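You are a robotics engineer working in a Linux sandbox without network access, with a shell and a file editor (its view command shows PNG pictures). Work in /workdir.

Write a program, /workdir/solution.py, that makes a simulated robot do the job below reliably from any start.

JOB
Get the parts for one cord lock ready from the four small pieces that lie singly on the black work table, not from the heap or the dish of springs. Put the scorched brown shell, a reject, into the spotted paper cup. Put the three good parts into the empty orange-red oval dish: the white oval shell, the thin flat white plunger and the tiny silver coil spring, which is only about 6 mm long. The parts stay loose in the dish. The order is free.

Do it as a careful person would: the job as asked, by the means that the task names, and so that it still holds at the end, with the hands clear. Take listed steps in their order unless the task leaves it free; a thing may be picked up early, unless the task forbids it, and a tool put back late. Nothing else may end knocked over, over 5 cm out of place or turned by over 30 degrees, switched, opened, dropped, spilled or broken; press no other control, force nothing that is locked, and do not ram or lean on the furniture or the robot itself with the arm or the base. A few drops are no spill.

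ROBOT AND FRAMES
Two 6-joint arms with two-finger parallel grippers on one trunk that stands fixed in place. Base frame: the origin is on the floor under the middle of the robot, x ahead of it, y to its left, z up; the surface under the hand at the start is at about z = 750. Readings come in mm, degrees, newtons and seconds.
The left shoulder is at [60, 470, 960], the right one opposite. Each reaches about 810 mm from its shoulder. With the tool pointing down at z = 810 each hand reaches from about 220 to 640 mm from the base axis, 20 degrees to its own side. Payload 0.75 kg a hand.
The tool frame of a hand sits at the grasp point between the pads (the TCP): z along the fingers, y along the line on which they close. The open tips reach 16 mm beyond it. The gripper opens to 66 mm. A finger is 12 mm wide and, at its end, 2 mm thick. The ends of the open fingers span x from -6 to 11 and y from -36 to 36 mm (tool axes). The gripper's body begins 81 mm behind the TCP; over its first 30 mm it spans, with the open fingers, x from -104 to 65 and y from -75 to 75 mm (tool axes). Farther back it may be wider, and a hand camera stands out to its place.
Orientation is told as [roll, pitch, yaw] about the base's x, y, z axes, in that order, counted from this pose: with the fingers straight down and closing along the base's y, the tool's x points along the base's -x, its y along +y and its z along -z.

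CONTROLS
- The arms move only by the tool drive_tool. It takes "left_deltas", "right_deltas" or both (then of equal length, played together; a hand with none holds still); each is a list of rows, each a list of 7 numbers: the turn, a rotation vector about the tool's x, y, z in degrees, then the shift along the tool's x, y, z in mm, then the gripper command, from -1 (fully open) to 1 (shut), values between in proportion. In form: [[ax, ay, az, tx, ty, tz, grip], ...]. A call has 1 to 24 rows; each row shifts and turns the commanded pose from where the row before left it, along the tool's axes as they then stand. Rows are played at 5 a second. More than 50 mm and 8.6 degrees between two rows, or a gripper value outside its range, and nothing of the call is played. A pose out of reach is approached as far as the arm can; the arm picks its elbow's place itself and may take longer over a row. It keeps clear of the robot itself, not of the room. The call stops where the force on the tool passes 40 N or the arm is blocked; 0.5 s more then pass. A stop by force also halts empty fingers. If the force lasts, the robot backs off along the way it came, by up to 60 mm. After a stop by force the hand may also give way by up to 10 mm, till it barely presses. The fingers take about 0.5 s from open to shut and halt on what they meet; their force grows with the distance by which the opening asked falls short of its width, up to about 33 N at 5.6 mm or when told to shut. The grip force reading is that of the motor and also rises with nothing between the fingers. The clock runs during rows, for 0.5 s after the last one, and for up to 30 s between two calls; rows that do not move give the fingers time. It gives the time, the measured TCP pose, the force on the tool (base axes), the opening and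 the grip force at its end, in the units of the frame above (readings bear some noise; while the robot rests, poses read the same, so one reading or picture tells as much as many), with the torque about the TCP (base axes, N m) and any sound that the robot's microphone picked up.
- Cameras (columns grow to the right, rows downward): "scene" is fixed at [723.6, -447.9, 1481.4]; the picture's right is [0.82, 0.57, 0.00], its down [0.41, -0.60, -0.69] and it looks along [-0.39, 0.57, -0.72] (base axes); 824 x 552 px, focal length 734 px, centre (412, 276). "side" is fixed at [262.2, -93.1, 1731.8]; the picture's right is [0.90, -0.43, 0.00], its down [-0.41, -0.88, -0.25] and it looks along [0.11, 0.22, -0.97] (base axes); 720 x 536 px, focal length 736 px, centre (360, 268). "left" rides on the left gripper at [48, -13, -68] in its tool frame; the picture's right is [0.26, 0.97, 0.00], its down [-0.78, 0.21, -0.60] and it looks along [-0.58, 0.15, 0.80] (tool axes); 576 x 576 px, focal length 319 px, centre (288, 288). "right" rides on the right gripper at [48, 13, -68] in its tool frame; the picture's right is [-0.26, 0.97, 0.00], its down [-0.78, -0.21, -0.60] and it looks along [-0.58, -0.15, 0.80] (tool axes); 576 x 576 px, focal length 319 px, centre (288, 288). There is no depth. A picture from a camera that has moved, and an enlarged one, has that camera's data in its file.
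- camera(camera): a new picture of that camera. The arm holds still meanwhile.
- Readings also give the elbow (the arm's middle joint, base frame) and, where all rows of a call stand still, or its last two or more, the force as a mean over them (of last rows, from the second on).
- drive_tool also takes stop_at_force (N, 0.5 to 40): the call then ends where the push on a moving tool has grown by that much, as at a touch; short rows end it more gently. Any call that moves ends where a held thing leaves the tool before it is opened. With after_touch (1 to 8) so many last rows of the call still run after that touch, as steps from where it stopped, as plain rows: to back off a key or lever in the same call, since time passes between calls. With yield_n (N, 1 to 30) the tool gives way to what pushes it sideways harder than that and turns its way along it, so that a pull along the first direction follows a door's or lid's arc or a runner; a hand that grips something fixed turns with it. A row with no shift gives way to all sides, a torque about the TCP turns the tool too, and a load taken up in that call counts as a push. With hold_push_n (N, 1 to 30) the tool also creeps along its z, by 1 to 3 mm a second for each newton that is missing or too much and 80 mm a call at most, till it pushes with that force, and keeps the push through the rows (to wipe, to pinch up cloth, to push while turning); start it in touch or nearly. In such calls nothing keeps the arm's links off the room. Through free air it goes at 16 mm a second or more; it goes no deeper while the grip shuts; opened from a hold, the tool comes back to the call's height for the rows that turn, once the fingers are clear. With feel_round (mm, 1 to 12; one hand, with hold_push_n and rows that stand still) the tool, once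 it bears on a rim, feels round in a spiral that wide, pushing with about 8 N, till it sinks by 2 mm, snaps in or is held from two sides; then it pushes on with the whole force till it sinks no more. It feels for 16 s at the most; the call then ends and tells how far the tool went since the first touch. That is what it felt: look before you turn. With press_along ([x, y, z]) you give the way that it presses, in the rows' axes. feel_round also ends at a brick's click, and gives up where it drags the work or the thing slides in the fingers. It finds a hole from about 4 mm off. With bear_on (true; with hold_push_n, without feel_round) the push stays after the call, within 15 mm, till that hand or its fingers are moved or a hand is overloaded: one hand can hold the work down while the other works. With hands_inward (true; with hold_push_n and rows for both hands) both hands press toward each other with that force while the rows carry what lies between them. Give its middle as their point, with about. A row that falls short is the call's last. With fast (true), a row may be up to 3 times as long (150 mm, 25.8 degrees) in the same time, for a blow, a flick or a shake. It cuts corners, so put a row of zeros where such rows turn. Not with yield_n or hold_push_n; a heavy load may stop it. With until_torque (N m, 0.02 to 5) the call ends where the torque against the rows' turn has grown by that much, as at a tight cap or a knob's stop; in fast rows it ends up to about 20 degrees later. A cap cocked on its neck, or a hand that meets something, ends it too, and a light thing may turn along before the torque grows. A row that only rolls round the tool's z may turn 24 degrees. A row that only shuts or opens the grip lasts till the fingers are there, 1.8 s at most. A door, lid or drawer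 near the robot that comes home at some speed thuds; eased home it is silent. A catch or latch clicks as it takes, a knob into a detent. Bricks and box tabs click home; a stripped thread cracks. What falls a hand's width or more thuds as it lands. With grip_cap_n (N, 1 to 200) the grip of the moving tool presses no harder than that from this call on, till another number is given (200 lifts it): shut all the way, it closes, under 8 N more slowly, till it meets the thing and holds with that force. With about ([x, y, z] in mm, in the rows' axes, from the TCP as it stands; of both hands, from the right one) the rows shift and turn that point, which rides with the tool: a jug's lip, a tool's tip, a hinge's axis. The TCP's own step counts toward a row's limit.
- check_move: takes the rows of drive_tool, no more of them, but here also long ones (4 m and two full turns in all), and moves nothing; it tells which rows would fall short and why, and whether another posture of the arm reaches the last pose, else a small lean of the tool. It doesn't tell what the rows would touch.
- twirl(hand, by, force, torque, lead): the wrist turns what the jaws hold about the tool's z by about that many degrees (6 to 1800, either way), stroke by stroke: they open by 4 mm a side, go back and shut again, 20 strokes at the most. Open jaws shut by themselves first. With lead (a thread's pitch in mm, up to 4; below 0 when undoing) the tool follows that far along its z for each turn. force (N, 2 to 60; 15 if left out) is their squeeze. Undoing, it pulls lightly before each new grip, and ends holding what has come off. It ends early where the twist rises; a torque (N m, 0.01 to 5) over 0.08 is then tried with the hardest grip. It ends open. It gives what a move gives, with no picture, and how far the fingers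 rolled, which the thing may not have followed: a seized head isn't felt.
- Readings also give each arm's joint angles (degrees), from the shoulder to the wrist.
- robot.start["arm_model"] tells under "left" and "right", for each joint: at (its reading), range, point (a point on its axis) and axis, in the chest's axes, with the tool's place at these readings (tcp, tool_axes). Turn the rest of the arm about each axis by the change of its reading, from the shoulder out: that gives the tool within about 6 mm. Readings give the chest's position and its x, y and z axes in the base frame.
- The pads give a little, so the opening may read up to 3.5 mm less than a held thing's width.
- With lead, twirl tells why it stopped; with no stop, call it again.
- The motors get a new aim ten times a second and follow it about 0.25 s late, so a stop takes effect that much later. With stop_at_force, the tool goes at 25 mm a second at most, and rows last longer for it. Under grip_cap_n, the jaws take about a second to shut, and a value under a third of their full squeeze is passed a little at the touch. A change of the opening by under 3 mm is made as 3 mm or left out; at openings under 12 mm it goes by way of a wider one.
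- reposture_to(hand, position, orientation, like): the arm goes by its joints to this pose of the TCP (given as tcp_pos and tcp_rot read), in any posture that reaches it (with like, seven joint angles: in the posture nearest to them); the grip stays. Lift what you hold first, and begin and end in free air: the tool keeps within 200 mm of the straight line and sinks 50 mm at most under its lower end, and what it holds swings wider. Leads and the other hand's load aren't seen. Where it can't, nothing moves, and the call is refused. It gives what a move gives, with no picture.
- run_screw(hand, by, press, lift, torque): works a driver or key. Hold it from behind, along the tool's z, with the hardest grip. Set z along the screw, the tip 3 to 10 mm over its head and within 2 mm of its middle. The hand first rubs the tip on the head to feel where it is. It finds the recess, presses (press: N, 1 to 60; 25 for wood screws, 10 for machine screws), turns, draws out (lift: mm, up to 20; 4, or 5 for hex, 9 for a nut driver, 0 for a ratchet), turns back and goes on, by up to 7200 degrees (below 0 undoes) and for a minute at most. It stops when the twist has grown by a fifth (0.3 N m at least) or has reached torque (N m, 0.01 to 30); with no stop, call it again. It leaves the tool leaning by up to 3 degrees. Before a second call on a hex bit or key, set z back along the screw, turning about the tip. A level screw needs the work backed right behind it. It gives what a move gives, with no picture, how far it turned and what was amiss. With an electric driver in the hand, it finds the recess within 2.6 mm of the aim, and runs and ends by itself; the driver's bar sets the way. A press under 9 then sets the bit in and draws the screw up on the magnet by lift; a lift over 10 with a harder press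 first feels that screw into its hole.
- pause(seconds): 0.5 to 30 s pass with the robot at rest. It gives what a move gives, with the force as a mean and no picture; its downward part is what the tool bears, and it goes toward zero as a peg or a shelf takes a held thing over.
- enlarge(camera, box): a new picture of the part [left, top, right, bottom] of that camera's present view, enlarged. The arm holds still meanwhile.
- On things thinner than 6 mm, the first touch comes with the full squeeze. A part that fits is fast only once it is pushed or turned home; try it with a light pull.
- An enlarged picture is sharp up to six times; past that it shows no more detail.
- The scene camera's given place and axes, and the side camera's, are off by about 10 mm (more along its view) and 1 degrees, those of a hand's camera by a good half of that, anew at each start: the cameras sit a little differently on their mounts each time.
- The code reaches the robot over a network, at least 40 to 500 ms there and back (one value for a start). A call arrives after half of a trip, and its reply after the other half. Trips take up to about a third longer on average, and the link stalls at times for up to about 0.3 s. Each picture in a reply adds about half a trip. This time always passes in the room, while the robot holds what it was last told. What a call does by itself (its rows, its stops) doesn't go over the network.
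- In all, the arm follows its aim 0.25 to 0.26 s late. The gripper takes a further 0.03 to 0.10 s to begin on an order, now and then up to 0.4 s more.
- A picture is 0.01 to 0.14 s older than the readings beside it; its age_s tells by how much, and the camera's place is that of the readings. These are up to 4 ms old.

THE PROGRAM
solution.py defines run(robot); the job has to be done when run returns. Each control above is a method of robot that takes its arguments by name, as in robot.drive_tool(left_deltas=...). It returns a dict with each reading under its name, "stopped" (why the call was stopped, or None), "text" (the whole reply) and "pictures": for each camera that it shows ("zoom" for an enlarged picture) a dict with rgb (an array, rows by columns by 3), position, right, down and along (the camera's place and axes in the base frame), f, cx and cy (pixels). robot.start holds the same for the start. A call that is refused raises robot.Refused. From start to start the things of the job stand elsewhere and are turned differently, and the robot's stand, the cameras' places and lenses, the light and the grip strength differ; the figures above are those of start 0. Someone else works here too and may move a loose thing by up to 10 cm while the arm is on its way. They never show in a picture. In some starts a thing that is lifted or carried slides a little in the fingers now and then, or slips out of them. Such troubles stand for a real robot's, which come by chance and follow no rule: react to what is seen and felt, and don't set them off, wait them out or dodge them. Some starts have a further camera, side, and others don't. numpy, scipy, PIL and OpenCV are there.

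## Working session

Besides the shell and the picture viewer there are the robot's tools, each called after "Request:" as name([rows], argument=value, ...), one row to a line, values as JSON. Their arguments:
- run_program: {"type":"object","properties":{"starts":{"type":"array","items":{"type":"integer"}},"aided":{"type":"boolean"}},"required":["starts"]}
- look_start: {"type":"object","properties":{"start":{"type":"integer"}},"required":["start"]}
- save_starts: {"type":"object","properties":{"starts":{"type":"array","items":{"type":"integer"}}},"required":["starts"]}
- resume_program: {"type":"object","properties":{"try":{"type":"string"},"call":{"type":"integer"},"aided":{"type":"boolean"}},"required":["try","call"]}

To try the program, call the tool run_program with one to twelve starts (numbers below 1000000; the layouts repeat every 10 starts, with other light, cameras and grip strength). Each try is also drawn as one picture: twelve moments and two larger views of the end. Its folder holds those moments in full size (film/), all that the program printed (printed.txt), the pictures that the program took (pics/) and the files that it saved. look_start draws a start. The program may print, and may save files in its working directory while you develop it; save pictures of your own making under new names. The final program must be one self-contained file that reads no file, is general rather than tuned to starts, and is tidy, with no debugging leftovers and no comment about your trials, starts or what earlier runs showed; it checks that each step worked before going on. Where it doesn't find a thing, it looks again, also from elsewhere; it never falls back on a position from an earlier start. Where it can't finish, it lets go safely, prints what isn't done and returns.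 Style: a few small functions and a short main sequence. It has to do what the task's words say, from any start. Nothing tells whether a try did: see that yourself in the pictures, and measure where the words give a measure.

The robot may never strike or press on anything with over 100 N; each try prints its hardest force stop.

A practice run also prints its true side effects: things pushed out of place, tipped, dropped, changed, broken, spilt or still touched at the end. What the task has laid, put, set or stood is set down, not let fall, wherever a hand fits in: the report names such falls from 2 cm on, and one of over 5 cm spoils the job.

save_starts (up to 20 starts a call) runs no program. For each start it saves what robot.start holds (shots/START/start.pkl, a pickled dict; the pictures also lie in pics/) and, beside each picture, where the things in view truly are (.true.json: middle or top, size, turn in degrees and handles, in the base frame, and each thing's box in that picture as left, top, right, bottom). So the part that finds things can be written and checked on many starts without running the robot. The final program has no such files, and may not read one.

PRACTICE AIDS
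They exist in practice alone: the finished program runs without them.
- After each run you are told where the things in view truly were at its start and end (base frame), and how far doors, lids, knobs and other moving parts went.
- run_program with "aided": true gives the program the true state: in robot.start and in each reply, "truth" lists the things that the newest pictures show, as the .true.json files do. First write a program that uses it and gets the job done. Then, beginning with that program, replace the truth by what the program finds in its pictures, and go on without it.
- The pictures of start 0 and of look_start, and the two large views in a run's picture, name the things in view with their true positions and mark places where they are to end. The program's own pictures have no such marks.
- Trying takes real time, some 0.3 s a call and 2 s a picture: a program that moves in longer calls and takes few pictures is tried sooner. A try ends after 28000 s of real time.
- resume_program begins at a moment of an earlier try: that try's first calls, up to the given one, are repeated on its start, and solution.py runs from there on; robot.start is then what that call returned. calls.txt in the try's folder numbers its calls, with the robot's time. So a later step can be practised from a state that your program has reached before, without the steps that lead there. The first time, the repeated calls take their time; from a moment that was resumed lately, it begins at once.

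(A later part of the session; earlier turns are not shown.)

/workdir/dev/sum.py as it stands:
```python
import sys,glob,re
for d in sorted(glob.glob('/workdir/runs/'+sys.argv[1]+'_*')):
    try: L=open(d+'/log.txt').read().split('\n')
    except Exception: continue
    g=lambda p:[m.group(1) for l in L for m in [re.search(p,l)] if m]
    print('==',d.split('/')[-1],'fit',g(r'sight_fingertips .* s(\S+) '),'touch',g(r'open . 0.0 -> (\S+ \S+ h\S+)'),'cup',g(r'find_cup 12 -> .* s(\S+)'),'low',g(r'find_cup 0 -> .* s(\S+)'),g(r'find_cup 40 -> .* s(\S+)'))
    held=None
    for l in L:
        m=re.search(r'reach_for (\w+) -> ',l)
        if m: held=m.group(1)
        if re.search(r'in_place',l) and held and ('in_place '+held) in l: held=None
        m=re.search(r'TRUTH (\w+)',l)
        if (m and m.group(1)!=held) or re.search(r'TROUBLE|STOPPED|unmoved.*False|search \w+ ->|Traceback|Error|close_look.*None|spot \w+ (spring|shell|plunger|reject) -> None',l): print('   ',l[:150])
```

Request:
run_program(starts=[10,12,14,15,17,20,21,22,23,24,26,29], aided=true)

```text
start 10: the program ran to its end; ended at 714 s after 729 calls; force stops 0; side effects: none; picture: runs/011_start10/film.png
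truly, at the start (base frame, mm): scorched reject shell middle [550.0, 30.0, 754.0], turned 90.0 degrees; spotted paper cup middle [600.0, 116.0, 788.0], turned -15.0 degrees; cord lock shell middle [370.0, 120.0, 754.0], turned -180.0 degrees; orange dish middle [426.0, -56.0, 763.0], turned -89.0 degrees; cord lock plunger middle [290.0, -110.0, 752.0], turned 0.0 degrees; bench scale tare button middle [534.0, -185.0, 769.0], slid to -0.0 (shut 0.0, open 2.0)
truly, at the end (base frame, mm): scorched reject shell middle [596.0, 117.0, 758.0], turned 151.0 degrees; spotted paper cup middle [600.0, 116.0, 788.0], turned -15.0 degrees; cord lock shell middle [421.0, -10.0, 758.0], turned 157.0 degrees; orange dish middle [427.0, -55.0, 763.0], turned -89.0 degrees; cord lock plunger middle [426.0, -94.0, 756.0], turned 0.0 degrees; small spring middle [423.0, -61.0, 755.0], turned 90.0 degrees; spring stock bag middle [572.0, -445.0, 761.0]; shell stock bag middle [569.0, -551.0, 766.0]; bench scale tare button middle [534.0, -185.0, 769.0], slid to -0.0 (shut 0.0, open 2.0); parts scoop middle [598.0, -262.0, 771.0], turned -180.0 degrees; plastic tub middle [605.0, -650.0, 793.0], turned 90.0 degrees
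truly, parts that move: bench scale tare button slides from 0 (shut) to 2 (open) mm: -0 at the start, -0 to -0 on the way, -0 at the end; work lamp switch slides from 0 (shut) to 2 (open) mm: -0 at the start, -0 to -0 on the way, -0 at the end
All four pieces are in place.

start 12: the program ran to its end; ended at 304 s after 290 calls; force stops 0; side effects: none; picture: runs/011_start12/film.png
truly, at the start (base frame, mm): scorched reject shell middle [500.0, 130.0, 754.0], turned 90.0 degrees; spotted paper cup middle [429.0, 149.0, 788.0], turned -114.0 degrees; cord lock shell middle [320.0, 220.0, 754.0], turned 180.0 degrees; orange dish middle [327.0, -42.0, 763.0], turned 91.0 degrees; cord lock plunger middle [240.0, -10.0, 752.0], turned 0.0 degrees; bench scale tare button middle [484.0, -85.0, 769.0], slid to -0.0 (shut 0.0, open 2.0); parts scoop middle [548.0, -162.0, 771.0], turned 180.0 degrees; bench scale middle [570.0, -30.0, 759.0], turned -90.0 degrees; spring stock bag middle [522.0, -345.0, 761.0]
truly, at the end (base frame, mm): scorched reject shell middle [428.0, 156.0, 758.0], turned 86.0 degrees; spotted paper cup middle [428.0, 150.0, 788.0], turned -113.0 degrees; cord lock shell middle [326.0, 0.0, 758.0], turned -180.0 degrees; orange dish middle [327.0, -42.0, 763.0], turned 91.0 degrees; cord lock plunger middle [332.0, -79.0, 756.0], turned -19.0 degrees; small spring middle [325.0, -36.0, 755.0], turned 47.0 degrees; shell stock bag middle [519.0, -452.0, 766.0]; spring stock bag middle [522.0, -345.0, 761.0]; plastic tub middle [555.0, -550.0, 793.0], turned 90.0 degrees; lid middle [280.0, -750.0, 809.0], turned 90.0 degrees; lidded box middle [280.0, -750.0, 780.0], turned 90.0 degrees; clear cup middle [655.0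, -365.0, 785.0], turned 90.0 degrees; cord lock plunger middle [630.0, -526.0, 752.0], turned 50.0 degrees; parts scoop middle [548.0, -162.0, 771.0], turned 180.0 degrees; cord lock plunger middle [635.0, -567.0, 752.0], turned 70.0 degrees; bench scale tare button middle [484.0, -85.0, 769.0], slid to -0.0 (shut 0.0, open 2.0)
truly, parts that move: bench scale tare button slides from 0 (shut) to 2 (open) mm: -0 at the start, -0 to -0 on the way, -0 at the end; work lamp switch slides from 0 (shut) to 2 (open) mm: -0 at the start, -0 to -0 on the way, -0 at the end
All four pieces are in place.

start 14: the program ran to its end; ended at 293 s after 273 calls; force stops 0; side effects: none; picture: runs/011_start14/film.png
truly, at the start (base frame, mm): scorched reject shell middle [550.0, 130.0, 754.0], turned 90.0 degrees; spotted paper cup middle [612.0, 272.0, 788.0], turned 82.0 degrees; cord lock shell middle [370.0, 220.0, 754.0], turned -180.0 degrees; orange dish middle [430.0, 30.0, 763.0], turned 90.0 degrees; cord lock plunger middle [290.0, -10.0, 752.0], turned 0.0 degrees; bench scale tare button middle [534.0, -85.0, 769.0], slid to -0.0 (shut 0.0, open 2.0); bench scale middle [620.0, -30.0, 759.0], turned -90.0 degrees; parts scoop middle [598.0, -162.0, 771.0], turned -180.0 degrees
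truly, at the end (base frame, mm): scorched reject shell middle [616.0, 273.0, 758.0], turned -6.0 degrees; spotted paper cup middle [607.0, 274.0, 788.0], turned 84.0 degrees; cord lock shell middle [430.0, 69.0, 758.0], turned 180.0 degrees; orange dish middle [430.0, 29.0, 763.0], turned 90.0 degrees; cord lock plunger middle [429.0, -7.0, 756.0], turned 6.0 degrees; small spring middle [426.0, 34.0, 755.0], turned 67.0 degrees; shell stock bag middle [569.0, -451.0, 766.0]; spring stock bag middle [572.0, -345.0, 761.0]; lid middle [330.0, -750.0, 809.0], turned 90.0 degrees; plastic tub middle [605.0, -550.0, 793.0], turned 90.0 degrees; lidded box middle [330.0, -750.0, 780.0], turned 90.0 degrees
truly, parts that move: bench scale tare button slides from 0 (shut) to 2 (open) mm: -0 at the start, -0 to -0 on the way, -0 at the end; work lamp switch slides from 0 (shut) to 2 (open) mm: -0 at the start, -0 to -0 on the way, -0 at the end
All four pieces are in place.

start 15: the program ran to its end; ended at 284 s after 270 calls; force stops 0; side effects: none; picture: runs/011_start15/film.png
truly, at the start (base frame, mm): scorched reject shell middle [500.0, 130.0, 754.0], turned 90.0 degrees; spotted paper cup middle [544.0, 250.0, 788.0], turned 152.0 degrees; cord lock shell middle [320.0, 220.0, 754.0], turned 180.0 degrees; orange dish middle [364.0, 36.0, 763.0], turned 90.0 degrees; cord lock plunger middle [240.0, -10.0, 752.0], turned 0.0 degrees; bench scale tare button middle [484.0, -85.0, 769.0], slid to -0.0 (shut 0.0, open 2.0); bench scale middle [570.0, -30.0, 759.0], turned -90.0 degrees; parts scoop middle [548.0, -162.0, 771.0], turned 180.0 degrees
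truly, at the end (base frame, mm): scorched reject shell middle [538.0, 250.0, 758.0], turned 90.0 degrees; spotted paper cup middle [541.0, 251.0, 788.0], turned 152.0 degrees; cord lock shell middle [362.0, 74.0, 758.0], turned -180.0 degrees; orange dish middle [364.0, 36.0, 763.0], turned 90.0 degrees; cord lock plunger middle [361.0, -3.0, 756.0], turned 18.0 degrees; small spring middle [363.0, 37.0, 755.0], turned 89.0 degrees; shell stock bag middle [519.0, -452.0, 766.0]; spring stock bag middle [522.0, -345.0, 761.0]; plastic tub middle [555.0, -550.0, 793.0], turned 90.0 degrees; lid middle [280.0, -750.0, 809.0], turned 90.0 degrees; lidded box middle [280.0, -750.0, 780.0], turned 90.0 degrees; clear cup middle [655.0, -365.0, 785.0], turned 90.0 degrees; cord lock plunger middle [630.0, -526.0, 752.0], turned 50.0 degrees; parts scoop middle [548.0, -162.0, 771.0], turned 180.0 degrees; cord lock plunger middle [635.0, -567.0, 752.0], turned 70.0 degrees; bench scale tare button middle [484.0, -85.0, 769.0], slid to -0.0 (shut 0.0, open 2.0)
truly, parts that move: bench scale tare button slides from 0 (shut) to 2 (open) mm: -0 at the start, -0 to -0 on the way, -0 at the end; work lamp switch slides from 0 (shut) to 2 (open) mm: -0 at the start, -0 to -0 on the way, -0 at the end
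All four pieces are in place.

start 17: the program ran to its end; ended at 317 s after 284 calls; force stops 0; side effects: none; picture: runs/011_start17/film.png
truly, at the start (base frame, mm): scorched reject shell middle [550.0, 30.0, 754.0], turned 90.0 degrees; spotted paper cup middle [591.0, 124.0, 788.0], turned 31.0 degrees; cord lock shell middle [370.0, 120.0, 754.0], turned 180.0 degrees; orange dish middle [430.0, -70.0, 763.0], turned 90.0 degrees; cord lock plunger middle [290.0, -110.0, 752.0], turned 0.0 degrees; bench scale tare button middle [534.0, -185.0, 769.0], slid to -0.0 (shut 0.0, open 2.0); bench scale middle [620.0, -130.0, 759.0], turned -90.0 degrees; parts scoop middle [598.0, -262.0, 771.0], turned 180.0 degrees
truly, at the end (base frame, mm): scorched reject shell middle [592.0, 123.0, 758.0], turned 90.0 degrees; spotted paper cup middle [591.0, 124.0, 788.0], turned 31.0 degrees; cord lock shell middle [427.0, -30.0, 758.0], turned 132.0 degrees; orange dish middle [430.0, -73.0, 763.0], turned 90.0 degrees; cord lock plunger middle [426.0, -111.0, 756.0], turned -2.0 degrees; small spring middle [427.0, -78.0, 755.0], turned 89.0 degrees; spring stock bag middle [572.0, -445.0, 761.0]; shell stock bag middle [569.0, -552.0, 766.0]; bench scale tare button middle [534.0, -185.0, 769.0], slid to -0.0 (shut 0.0, open 2.0); parts scoop middle [598.0, -262.0, 771.0], turned 180.0 degrees; plastic tub middle [605.0, -650.0, 793.0], turned 90.0 degrees
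truly, parts that move: bench scale tare button slides from 0 (shut) to 2 (open) mm: -0 at the start, -0 to -0 on the way, -0 at the end; work lamp switch slides from 0 (shut) to 2 (open) mm: -0 at the start, -0 to -0 on the way, -0 at the end
All four pieces are in place.

start 20: the program ran to its end; ended at 327 s after 289 calls; force stops 0; side effects: none; picture: runs/011_start20/film.png
truly, at the start (base frame, mm): scorched reject shell middle [550.0, 30.0, 754.0], turned 90.0 degrees; spotted paper cup middle [600.0, 116.0, 788.0], turned -15.0 degrees; cord lock shell middle [370.0, 120.0, 754.0], turned 180.0 degrees; orange dish middle [426.0, -56.0, 763.0], turned -89.0 degrees; cord lock plunger middle [290.0, -110.0, 752.0], turned 0.0 degrees; bench scale tare button middle [534.0, -185.0, 769.0], slid to -0.0 (shut 0.0, open 2.0); bench scale middle [620.0, -130.0, 759.0], turned -90.0 degrees; parts scoop middle [598.0, -262.0, 771.0], turned 180.0 degrees
truly, at the end (base frame, mm): scorched reject shell middle [605.0, 110.0, 758.0], turned 96.0 degrees; spotted paper cup middle [600.0, 116.0, 788.0], turned -15.0 degrees; cord lock shell middle [422.0, -14.0, 758.0], turned 138.0 degrees; orange dish middle [425.0, -55.0, 763.0], turned -88.0 degrees; cord lock plunger middle [425.0, -96.0, 756.0], turned 0.0 degrees; small spring middle [423.0, -62.0, 755.0], turned 90.0 degrees; spring stock bag middle [572.0, -445.0, 761.0]; shell stock bag middle [569.0, -552.0, 766.0]; bench scale tare button middle [534.0, -185.0, 769.0], slid to -0.0 (shut 0.0, open 2.0); parts scoop middle [598.0, -262.0, 771.0], turned 180.0 degrees; plastic tub middle [605.0, -650.0, 793.0], turned 90.0 degrees
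truly, parts that move: bench scale tare button slides from 0 (shut) to 2 (open) mm: -0 at the start, -0 to -0 on the way, -0 at the end; work lamp switch slides from 0 (shut) to 2 (open) mm: -0 at the start, -0 to -0 on the way, -0 at the end
All four pieces are in place.

start 21: the program ran to its end; ended at 280 s after 281 calls; force stops 0; side effects: none; picture: runs/011_start21/film.png
truly, at the start (base frame, mm): scorched reject shell middle [500.0, 80.0, 754.0], turned 90.0 degrees; spotted paper cup middle [436.0, 232.0, 788.0], turned 27.0 degrees; cord lock shell middle [320.0, 170.0, 754.0], turned 180.0 degrees; orange dish middle [338.0, -74.0, 763.0], turned 82.0 degrees; cord lock plunger middle [240.0, -60.0, 752.0], turned 0.0 degrees; bench scale tare button middle [484.0, -135.0, 769.0], slid to -0.0 (shut 0.0, open 2.0); bench scale middle [570.0, -80.0, 759.0], turned -90.0 degrees; parts scoop middle [548.0, -212.0, 771.0], turned 180.0 degrees; spring stock bag middle [522.0, -395.0, 761.0]; work lamp middle [730.0, 61.0, 978.0], turned 0.0 degrees
truly, at the end (base frame, mm): scorched reject shell middle [433.0, 237.0, 758.0], turned 91.0 degrees; spotted paper cup middle [435.0, 232.0, 788.0], turned 29.0 degrees; cord lock shell middle [340.0, -32.0, 758.0], turned -179.0 degrees; orange dish middle [337.0, -72.0, 763.0], turned 82.0 degrees; cord lock plunger middle [337.0, -107.0, 756.0], turned 0.0 degrees; small spring middle [334.0, -77.0, 755.0], turned 90.0 degrees; spring stock bag middle [522.0, -395.0, 761.0]; shell stock bag middle [519.0, -502.0, 766.0]; plastic tub middle [555.0, -600.0, 793.0], turned 90.0 degrees; parts scoop middle [548.0, -212.0, 771.0], turned 180.0 degrees; bench scale tare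 button middle [484.0, -135.0, 769.0], slid to -0.0 (shut 0.0, open 2.0); clear cup middle [655.0, -415.0, 785.0], turned 90.0 degrees; cord lock plunger middle [630.0, -576.0, 752.0], turned 50.0 degrees
truly, parts that move: bench scale tare button slides from 0 (shut) to 2 (open) mm: -0 at the start, -0 to -0 on the way, -0 at the end; work lamp switch slides from 0 (shut) to 2 (open) mm: -0 at the start, -0 to -0 on the way, -0 at the end
All four pieces are in place.

start 22: the program ran to its end; ended at 313 s after 282 calls; force stops 0; side effects: none; picture: runs/011_start22/film.png
truly, at the start (base frame, mm): scorched reject shell middle [500.0, 130.0, 754.0], turned 90.0 degrees; spotted paper cup middle [429.0, 149.0, 788.0], turned -114.0 degrees; cord lock shell middle [320.0, 220.0, 754.0], turned -180.0 degrees; orange dish middle [327.0, -42.0, 763.0], turned 91.0 degrees; cord lock plunger middle [240.0, -10.0, 752.0], turned 0.0 degrees; bench scale tare button middle [484.0, -85.0, 769.0], slid to -0.0 (shut 0.0, open 2.0); bench scale middle [570.0, -30.0, 759.0], turned -90.0 degrees; parts scoop middle [548.0, -162.0, 771.0], turned -180.0 degrees; spring stock bag middle [522.0, -345.0, 761.0]
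truly, at the end (base frame, mm): scorched reject shell middle [425.0, 155.0, 758.0], turned 91.0 degrees; spotted paper cup middle [429.0, 149.0, 788.0], turned -114.0 degrees; cord lock shell middle [327.0, -1.0, 758.0], turned 180.0 degrees; orange dish middle [326.0, -41.0, 763.0], turned 91.0 degrees; cord lock plunger middle [331.0, -77.0, 756.0], turned -9.0 degrees; small spring middle [326.0, -38.0, 755.0], turned 89.0 degrees; shell stock bag middle [519.0, -451.0, 766.0]; spring stock bag middle [522.0, -345.0, 761.0]; plastic tub middle [555.0, -550.0, 793.0], turned 90.0 degrees; lid middle [280.0, -750.0, 809.0], turned 90.0 degrees; lidded box middle [280.0, -750.0, 780.0], turned 90.0 degrees; clear cup middle [655.0, -365.0, 785.0], turned 90.0 degrees; cord lock plunger middle [630.0, -526.0, 752.0], turned 50.0 degrees; parts scoop middle [548.0, -162.0, 771.0], turned -180.0 degrees; bench scale tare button middle [484.0, -85.0, 769.0], slid to -0.0 (shut 0.0, open 2.0)
truly, parts that move: bench scale tare button slides from 0 (shut) to 2 (open) mm: -0 at the start, -0 to -0 on the way, -0 at the end; work lamp switch slides from 0 (shut) to 2 (open) mm: -0 at the start, -0 to -0 on the way, -0 at the end
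All four pieces are in place.

start 23: the program ran to its end; ended at 287 s after 279 calls; force stops 0; side effects: none; picture: runs/011_start23/film.png
truly, at the start (base frame, mm): scorched reject shell middle [500.0, 80.0, 754.0], turned 90.0 degrees; spotted paper cup middle [579.0, 196.0, 788.0], turned -172.0 degrees; cord lock shell middle [320.0, 170.0, 754.0], turned 180.0 degrees; orange dish middle [380.0, -20.0, 763.0], turned 90.0 degrees; cord lock plunger middle [240.0, -60.0, 752.0], turned 0.0 degrees; bench scale tare button middle [484.0, -135.0, 769.0], slid to -0.0 (shut 0.0, open 2.0); bench scale middle [570.0, -80.0, 759.0], turned -90.0 degrees; parts scoop middle [548.0, -212.0, 771.0], turned 180.0 degrees; work lamp middle [730.0, 61.0, 978.0], turned 0.0 degrees; spring stock bag middle [522.0, -395.0, 761.0]
truly, at the end (base frame, mm): scorched reject shell middle [585.0, 195.0, 758.0], turned -23.0 degrees; spotted paper cup middle [579.0, 196.0, 788.0], turned -171.0 degrees; cord lock shell middle [379.0, 18.0, 758.0], turned 174.0 degrees; orange dish middle [380.0, -20.0, 763.0], turned 90.0 degrees; cord lock plunger middle [379.0, -58.0, 756.0], turned 0.0 degrees; small spring middle [377.0, -23.0, 755.0], turned 91.0 degrees; spring stock bag middle [522.0, -395.0, 761.0]; shell stock bag middle [519.0, -502.0, 766.0]; plastic tub middle [555.0, -600.0, 793.0], turned 90.0 degrees; parts scoop middle [548.0, -212.0, 771.0], turned 180.0 degrees; bench scale tare button middle [484.0, -135.0, 769.0], slid to -0.0 (shut 0.0, open 2.0); clear cup middle [655.0, -415.0, 785.0], turned 90.0 degrees; lid middle [280.0, -800.0, 809.0], turned 90.0 degrees; lidded box middle [280.0, -800.0, 780.0], turned 90.0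 degrees; cord lock plunger middle [630.0, -576.0, 752.0], turned 50.0 degrees
truly, parts that move: bench scale tare button slides from 0 (shut) to 2 (open) mm: -0 at the start, -0 to -0 on the way, -0 at the end; work lamp switch slides from 0 (shut) to 2 (open) mm: -0 at the start, -0 to -0 on the way, -0 at the end
All four pieces are in place.

start 24: the program ran to its end; ended at 310 s after 279 calls; force stops 0; side effects: none; picture: runs/011_start24/film.png
truly, at the start (base frame, mm): scorched reject shell middle [550.0, 130.0, 754.0], turned 90.0 degrees; spotted paper cup middle [612.0, 272.0, 788.0], turned 82.0 degrees; cord lock shell middle [370.0, 220.0, 754.0], turned 180.0 degrees; orange dish middle [430.0, 30.0, 763.0], turned 90.0 degrees; cord lock plunger middle [290.0, -10.0, 752.0], turned 0.0 degrees; bench scale tare button middle [534.0, -85.0, 769.0], slid to -0.0 (shut 0.0, open 2.0); bench scale middle [620.0, -30.0, 759.0], turned -90.0 degrees; parts scoop middle [598.0, -162.0, 771.0], turned 180.0 degrees; spring stock bag middle [572.0, -345.0, 761.0]
truly, at the end (base frame, mm): scorched reject shell middle [608.0, 272.0, 758.0], turned -1.0 degrees; spotted paper cup middle [612.0, 272.0, 788.0], turned 82.0 degrees; cord lock shell middle [427.0, 74.0, 758.0], turned 179.0 degrees; orange dish middle [431.0, 35.0, 763.0], turned 90.0 degrees; cord lock plunger middle [428.0, -3.0, 756.0], turned 6.0 degrees; small spring middle [426.0, 37.0, 755.0], turned 75.0 degrees; shell stock bag middle [569.0, -452.0, 766.0]; spring stock bag middle [572.0, -345.0, 761.0]; lid middle [330.0, -750.0, 809.0], turned 90.0 degrees; plastic tub middle [605.0, -550.0, 793.0], turned 90.0 degrees; lidded box middle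 [330.0, -750.0, 780.0], turned 90.0 degrees; parts scoop middle [598.0, -162.0, 771.0], turned 180.0 degrees; clear cup middle [705.0, -365.0, 785.0], turned 90.0 degrees
truly, parts that move: bench scale tare button slides from 0 (shut) to 2 (open) mm: -0 at the start, -0 to -0 on the way, -0 at the end; work lamp switch slides from 0 (shut) to 2 (open) mm: -0 at the start, -0 to -0 on the way, -0 at the end
All four pieces are in place.

start 26: the program ran to its end; ended at 280 s after 282 calls; force stops 0; side effects: none; picture: runs/011_start26/film.png
truly, at the start (base frame, mm): scorched reject shell middle [500.0, 80.0, 754.0], turned 90.0 degrees; spotted paper cup middle [524.0, 179.0, 788.0], turned 141.0 degrees; cord lock shell middle [320.0, 170.0, 754.0], turned 180.0 degrees; orange dish middle [380.0, -20.0, 763.0], turned 90.0 degrees; cord lock plunger middle [240.0, -60.0, 752.0], turned 0.0 degrees; bench scale tare button middle [484.0, -135.0, 769.0], slid to -0.0 (shut 0.0, open 2.0); bench scale middle [570.0, -80.0, 759.0], turned -90.0 degrees; parts scoop middle [548.0, -212.0, 771.0], turned 180.0 degrees
truly, at the end (base frame, mm): scorched reject shell middle [522.0, 174.0, 758.0], turned 90.0 degrees; spotted paper cup middle [524.0, 179.0, 788.0], turned 141.0 degrees; cord lock shell middle [377.0, 14.0, 758.0], turned 168.0 degrees; orange dish middle [381.0, -23.0, 763.0], turned 90.0 degrees; cord lock plunger middle [378.0, -60.0, 756.0], turned 1.0 degrees; small spring middle [379.0, -30.0, 755.0], turned 91.0 degrees; spring stock bag middle [522.0, -395.0, 761.0]; shell stock bag middle [519.0, -502.0, 766.0]; plastic tub middle [555.0, -600.0, 793.0], turned 90.0 degrees; parts scoop middle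 [548.0, -212.0, 771.0], turned 180.0 degrees; bench scale tare button middle [484.0, -135.0, 769.0], slid to -0.0 (shut 0.0, open 2.0); clear cup middle [655.0, -415.0, 785.0], turned 90.0 degrees; lid middle [280.0, -800.0, 809.0], turned 90.0 degrees; lidded box middle [280.0, -800.0, 780.0], turned 90.0 degrees; cord lock plunger middle [630.0, -576.0, 752.0], turned 50.0 degrees
truly, parts that move: bench scale tare button slides from 0 (shut) to 2 (open) mm: -0 at the start, -0 to -0 on the way, -0 at the end; work lamp switch slides from 0 (shut) to 2 (open) mm: -0 at the start, -0 to -0 on the way, -0 at the end
All four pieces are in place.

start 29: the program ran to its end; ended at 1814 s after 1264 calls; force stops 0; side effects: none; picture: runs/011_start29/film.png
truly, at the start (base frame, mm): scorched reject shell middle [550.0, 30.0, 754.0], turned 90.0 degrees; spotted paper cup middle [617.0, 42.0, 788.0], turned -177.0 degrees; cord lock shell middle [370.0, 120.0, 754.0], turned 180.0 degrees; orange dish middle [430.0, -70.0, 763.0], turned 90.0 degrees; cord lock plunger middle [290.0, -110.0, 752.0], turned 0.0 degrees; bench scale tare button middle [534.0, -185.0, 769.0], slid to -0.0 (shut 0.0, open 2.0); bench scale middle [620.0, -130.0, 759.0], turned -90.0 degrees; parts scoop middle [598.0, -262.0, 771.0], turned 180.0 degrees
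truly, at the end (base frame, mm): scorched reject shell middle [509.0, 52.0, 754.0], turned 112.0 degrees; spotted paper cup middle [643.0, 99.0, 788.0], turned -178.0 degrees; cord lock shell middle [427.0, -28.0, 758.0], turned 148.0 degrees; orange dish middle [431.0, -67.0, 763.0], turned 90.0 degrees; cord lock plunger middle [430.0, -105.0, 756.0], turned 0.0 degrees; spring stock bag middle [572.0, -445.0, 761.0]; shell stock bag middle [569.0, -552.0, 766.0]; bench scale tare button middle [534.0, -185.0, 769.0], slid to -0.0 (shut 0.0, open 2.0); parts scoop middle [598.0, -262.0, 771.0], turned 180.0 degrees; plastic tub middle [605.0, -650.0, 793.0], turned 90.0 degrees
truly, parts that move: bench scale tare button slides from 0 (shut) to 2 (open) mm: -0 at the start, -0 to -0 on the way, -0 at the end; work lamp switch slides from 0 (shut) to 2 (open) mm: -0 at the start, -0 to -0 on the way, -0 at the end
With the reject: the cup is nowhere to be seen.
With the reject: the cup is nowhere to be seen.
With the reject: the cup is nowhere to be seen.
With the reject: the cup is nowhere to be seen.
With the reject: the cup is nowhere to be seen.
With the reject: the cup is nowhere to be seen.
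With the reject: the cup is nowhere to be seen.
With the reject: the cup is nowhere to be seen.
With the reject: the cup is nowhere to be seen.
With the reject: the cup is nowhere to be seen.
With the reject: the cup is nowhere to be seen.
With the reject: the cup is nowhere to be seen.
Not in place: reject
```

```bash
cd /workdir && python3 dev/sum.py 011 | cut -c1-260
```

```text
== 011_start10 fit ['1.00', '0.99'] touch ['15.4 32.9 h3.1', '15.4 33.1 h3.2', '15.4 33.2 h3.3', '15.4 33.0 h3.2', '15.4 33.4 h4.2', '15.4 33.3 h3.1', '14.2 33.3 h1.8', '2.0 32.4 h2.4', '19.7 33.2 h2.8', '15.4 33.2 h2.8'] cup ['0.82'] low ['0.64'] ['0.64']
    72 92s dish_unmoved dish[422. -58.] 92 s0.81 err[-4. -2.] -> False cpu0.0
    76 96s search dish -> None cpu0.3
    79 99s dish_unmoved dish[422. -61.] 88 s0.80 err[-4. -5.] -> False cpu0.0
    83 102s search dish -> None cpu0.3
    86 105s dish_unmoved dish[422. -58.] 88 s0.80 err[-4. -2.] -> False cpu0.0
    90 109s search dish -> None cpu0.3
    117 134s search shell -> None cpu0.4
    148 163s dish_unmoved dish[422. -58.] 92 s0.80 err[-4. -2.] -> False cpu0.0
    152 166s search dish -> None cpu0.3
    155 169s dish_unmoved dish[422. -61.] 88 s0.81 err[-4. -5.] -> False cpu0.0
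    159 173s search dish -> None cpu0.3
    162 176s dish_unmoved dish[419. -58.] 88 s0.80 err[-7. -2.] -> False cpu0.0
    166 180s search dish -> None cpu0.2
    193 205s search shell -> None cpu0.4
    221 231s dish_unmoved dish[422. -58.] 92 s0.82 err[-4. -2.] -> False cpu0.0
    225 235s search dish -> None cpu0.2
    228 238s dish_unmoved dish[422. -61.] 88 s0.79 err[-4. -5.] -> False cpu0.0
    232 241s search dish -> None cpu0.3
    235 244s dish_unmoved dish[422. -61.] 88 s0.78 err[-4. -5.] -> False cpu0.0
    239 248s search dish -> None cpu0.3
    267 274s search shell -> None cpu0.4
    297 301s dish_unmoved dish[422. -58.] 92 s0.80 err[-4. -2.] -> False cpu0.0
    301 305s search dish -> None cpu0.3
    304 308s dish_unmoved dish[422. -58.] 92 s0.80 err[-4. -2.] -> False cpu0.0
    308 311s search dish -> None cpu0.2
    311 314s dish_unmoved dish[419. -58.] 88 s0.80 err[-7. -2.] -> False cpu0.0
    315 318s search dish -> None cpu0.3
    343 343s search shell -> None cpu0.4
    372 370s dish_unmoved dish[422. -58.] 92 s0.79 err[-4. -2.] -> False cpu0.0
    376 374s search dish -> None cpu0.3
    379 377s dish_unmoved dish[419. -58.] 88 s0.76 err[-7. -2.] -> False cpu0.0
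    383 380s search dish -> None cpu0.3
    386 383s dish_unmoved dish[419. -58.] 92 s0.75 err[-7. -2.] -> False cpu0.0
    390 387s search dish -> None cpu0.3
    417 412s search shell -> None cpu0.5
    448 440s dish_unmoved dish[422. -58.] 92 s0.81 err[-4. -2.] -> False cpu0.0
    452 444s search dish -> None cpu0.3
    455 447s dish_unmoved dish[422. -61.] 88 s0.80 err[-4. -5.] -> False cpu0.0
    459 451s search dish -> None cpu0.2
    462 454s dish_unmoved dish[422. -61.] 88 s0.80 err[-4. -5.] -> False cpu0.0
    466 458s search dish -> None cpu0.2
== 011_start12 fit ['0.89', '1.00'] touch ['15.5 33.0 h-0.0', '14.0 33.1 h-0.1', '2.0 33.3 h1.7', '15.7 32.7 h0.7'] cup ['0.94'] low ['1.00'] ['1.00']
    186 206s dish_unmoved dish[332. -46.] 92 s0.85 err[ 5. -4.] -> False cpu0.0
    190 210s search dish -> None cpu0.3
== 011_start14 fit ['1.00', '1.00'] touch ['15.6 31.0 h2.3', '14.3 31.0 h2.5', '2.0 30.8 h3.2', '15.6 30.8 h3.5'] cup ['0.88'] low ['0.90'] ['0.90']
== 011_start15 fit ['0.99', '0.96'] touch ['15.6 21.8 h1.7', '14.5 21.9 h1.7', '2.0 22.1 h0.6', '15.6 22.3 h2.3'] cup ['0.94'] low ['0.88'] ['0.88']
== 011_start17 fit ['1.00', '0.99'] touch ['15.8 22.1 h2.5', '14.2 22.0 h1.7', '2.0 22.3 h2.1', '19.5 22.1 h1.3'] cup ['0.95'] low ['0.67'] ['0.67']
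== 011_start20 fit ['0.97', '0.99'] touch ['15.5 33.0 h2.6', '14.0 32.7 h1.8', '1.8 33.4 h2.0', '19.4 32.7 h1.3'] cup ['0.89'] low ['0.65'] ['0.65']
== 011_start21 fit ['0.93', '0.88'] touch ['15.5 23.4 h3.4', '14.4 22.7 h1.3', '2.2 23.7 h1.9', '15.8 22.9 h4.9'] cup ['0.94'] low ['1.00'] ['1.00']
== 011_start22 fit ['0.95', '0.94'] touch ['15.6 33.0 h0.8', '14.4 32.9 h1.2', '1.9 33.2 h1.7', '19.2 33.0 h0.8'] cup ['0.83'] low ['1.00'] ['1.00']
== 011_start23 fit ['0.98', '1.00'] touch ['15.6 24.1 h2.2', '14.4 23.4 h1.7', '1.9 24.0 h1.3', '15.6 23.3 h2.6'] cup ['0.84'] low ['0.85'] ['0.85']
== 011_start24 fit ['0.99', '0.99'] touch ['15.7 23.9 h1.9', '14.5 23.9 h3.8', '2.0 23.9 h2.4', '15.8 23.9 h2.4'] cup ['0.87'] low ['0.81'] ['0.81']
== 011_start26 fit ['0.99', '0.99'] touch ['15.5 33.1 h1.8', '14.4 33.0 h1.4', '1.8 32.9 h1.2', '15.8 32.6 h3.7'] cup ['0.93'] low ['1.00'] ['1.00']
== 011_start29 fit ['1.00', '1.00'] touch ['15.7 30.3 h2.5', '14.2 30.6 h2.5', '2.0 30.1 h3.0', '19.4 30.2 h1.1', '16.0 29.7 h2.8', '14.9 29.5 h5.1', '15.8 30.3 h3.3', '15.8 30.4 h2.8', '15.7 30.0 h2.0', '15.7 29.7 h1.8', '15.8 30.1 h2.6', '15.7 30.1 h4.2', '1
    207 274s TRUTH cup [617.  42. 788.] -> [643.  99. 788.]
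    253 330s search cup -> None cpu1.1
    262 349s search cup -> None cpu1.0
    287 398s search cup TROUBLE the cup is nowhere to be seen
    315 438s search reject -> None cpu0.4
    369 520s search cup TROUBLE the cup is nowhere to be seen
    395 561s search reject -> None cpu0.4
    429 600s search cup -> None cpu0.3
    452 643s search cup TROUBLE the cup is nowhere to be seen
    493 700s search reject -> None cpu0.4
    526 739s search cup -> None cpu0.3
    550 784s search cup TROUBLE the cup is nowhere to be seen
    580 828s search reject -> None cpu0.4
    610 864s search cup -> None cpu0.3
    614 868s search cup -> None cpu0.3
    639 913s search cup TROUBLE the cup is nowhere to be seen
    664 953s search reject -> None cpu0.4
    699 994s search cup -> None cpu0.3
    724 1040s search cup TROUBLE the cup is nowhere to be seen
    800 1131s search cup -> None cpu0.2
    824 1175s search cup TROUBLE the cup is nowhere to be seen
    852 1214s search reject -> None cpu0.4
    883 1251s search cup -> None cpu0.2
    887 1255s search cup -> None cpu0.3
    910 1298s search cup TROUBLE the cup is nowhere to be seen
    939 1341s search reject -> None cpu0.4
    991 1418s search cup TROUBLE the cup is nowhere to be seen
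    1020 1460s search reject -> None cpu0.4
    1053 1498s search cup -> None cpu0.3
    1077 1542s search cup TROUBLE the cup is nowhere to be seen
    1105 1584s search reject -> None cpu0.4
    1157 1661s search cup TROUBLE the cup is nowhere to be seen
    1186 1704s search reject -> None cpu0.4
    1219 1742s search cup -> None cpu0.2
    1244 1787s search cup TROUBLE the cup is nowhere to be seen
```

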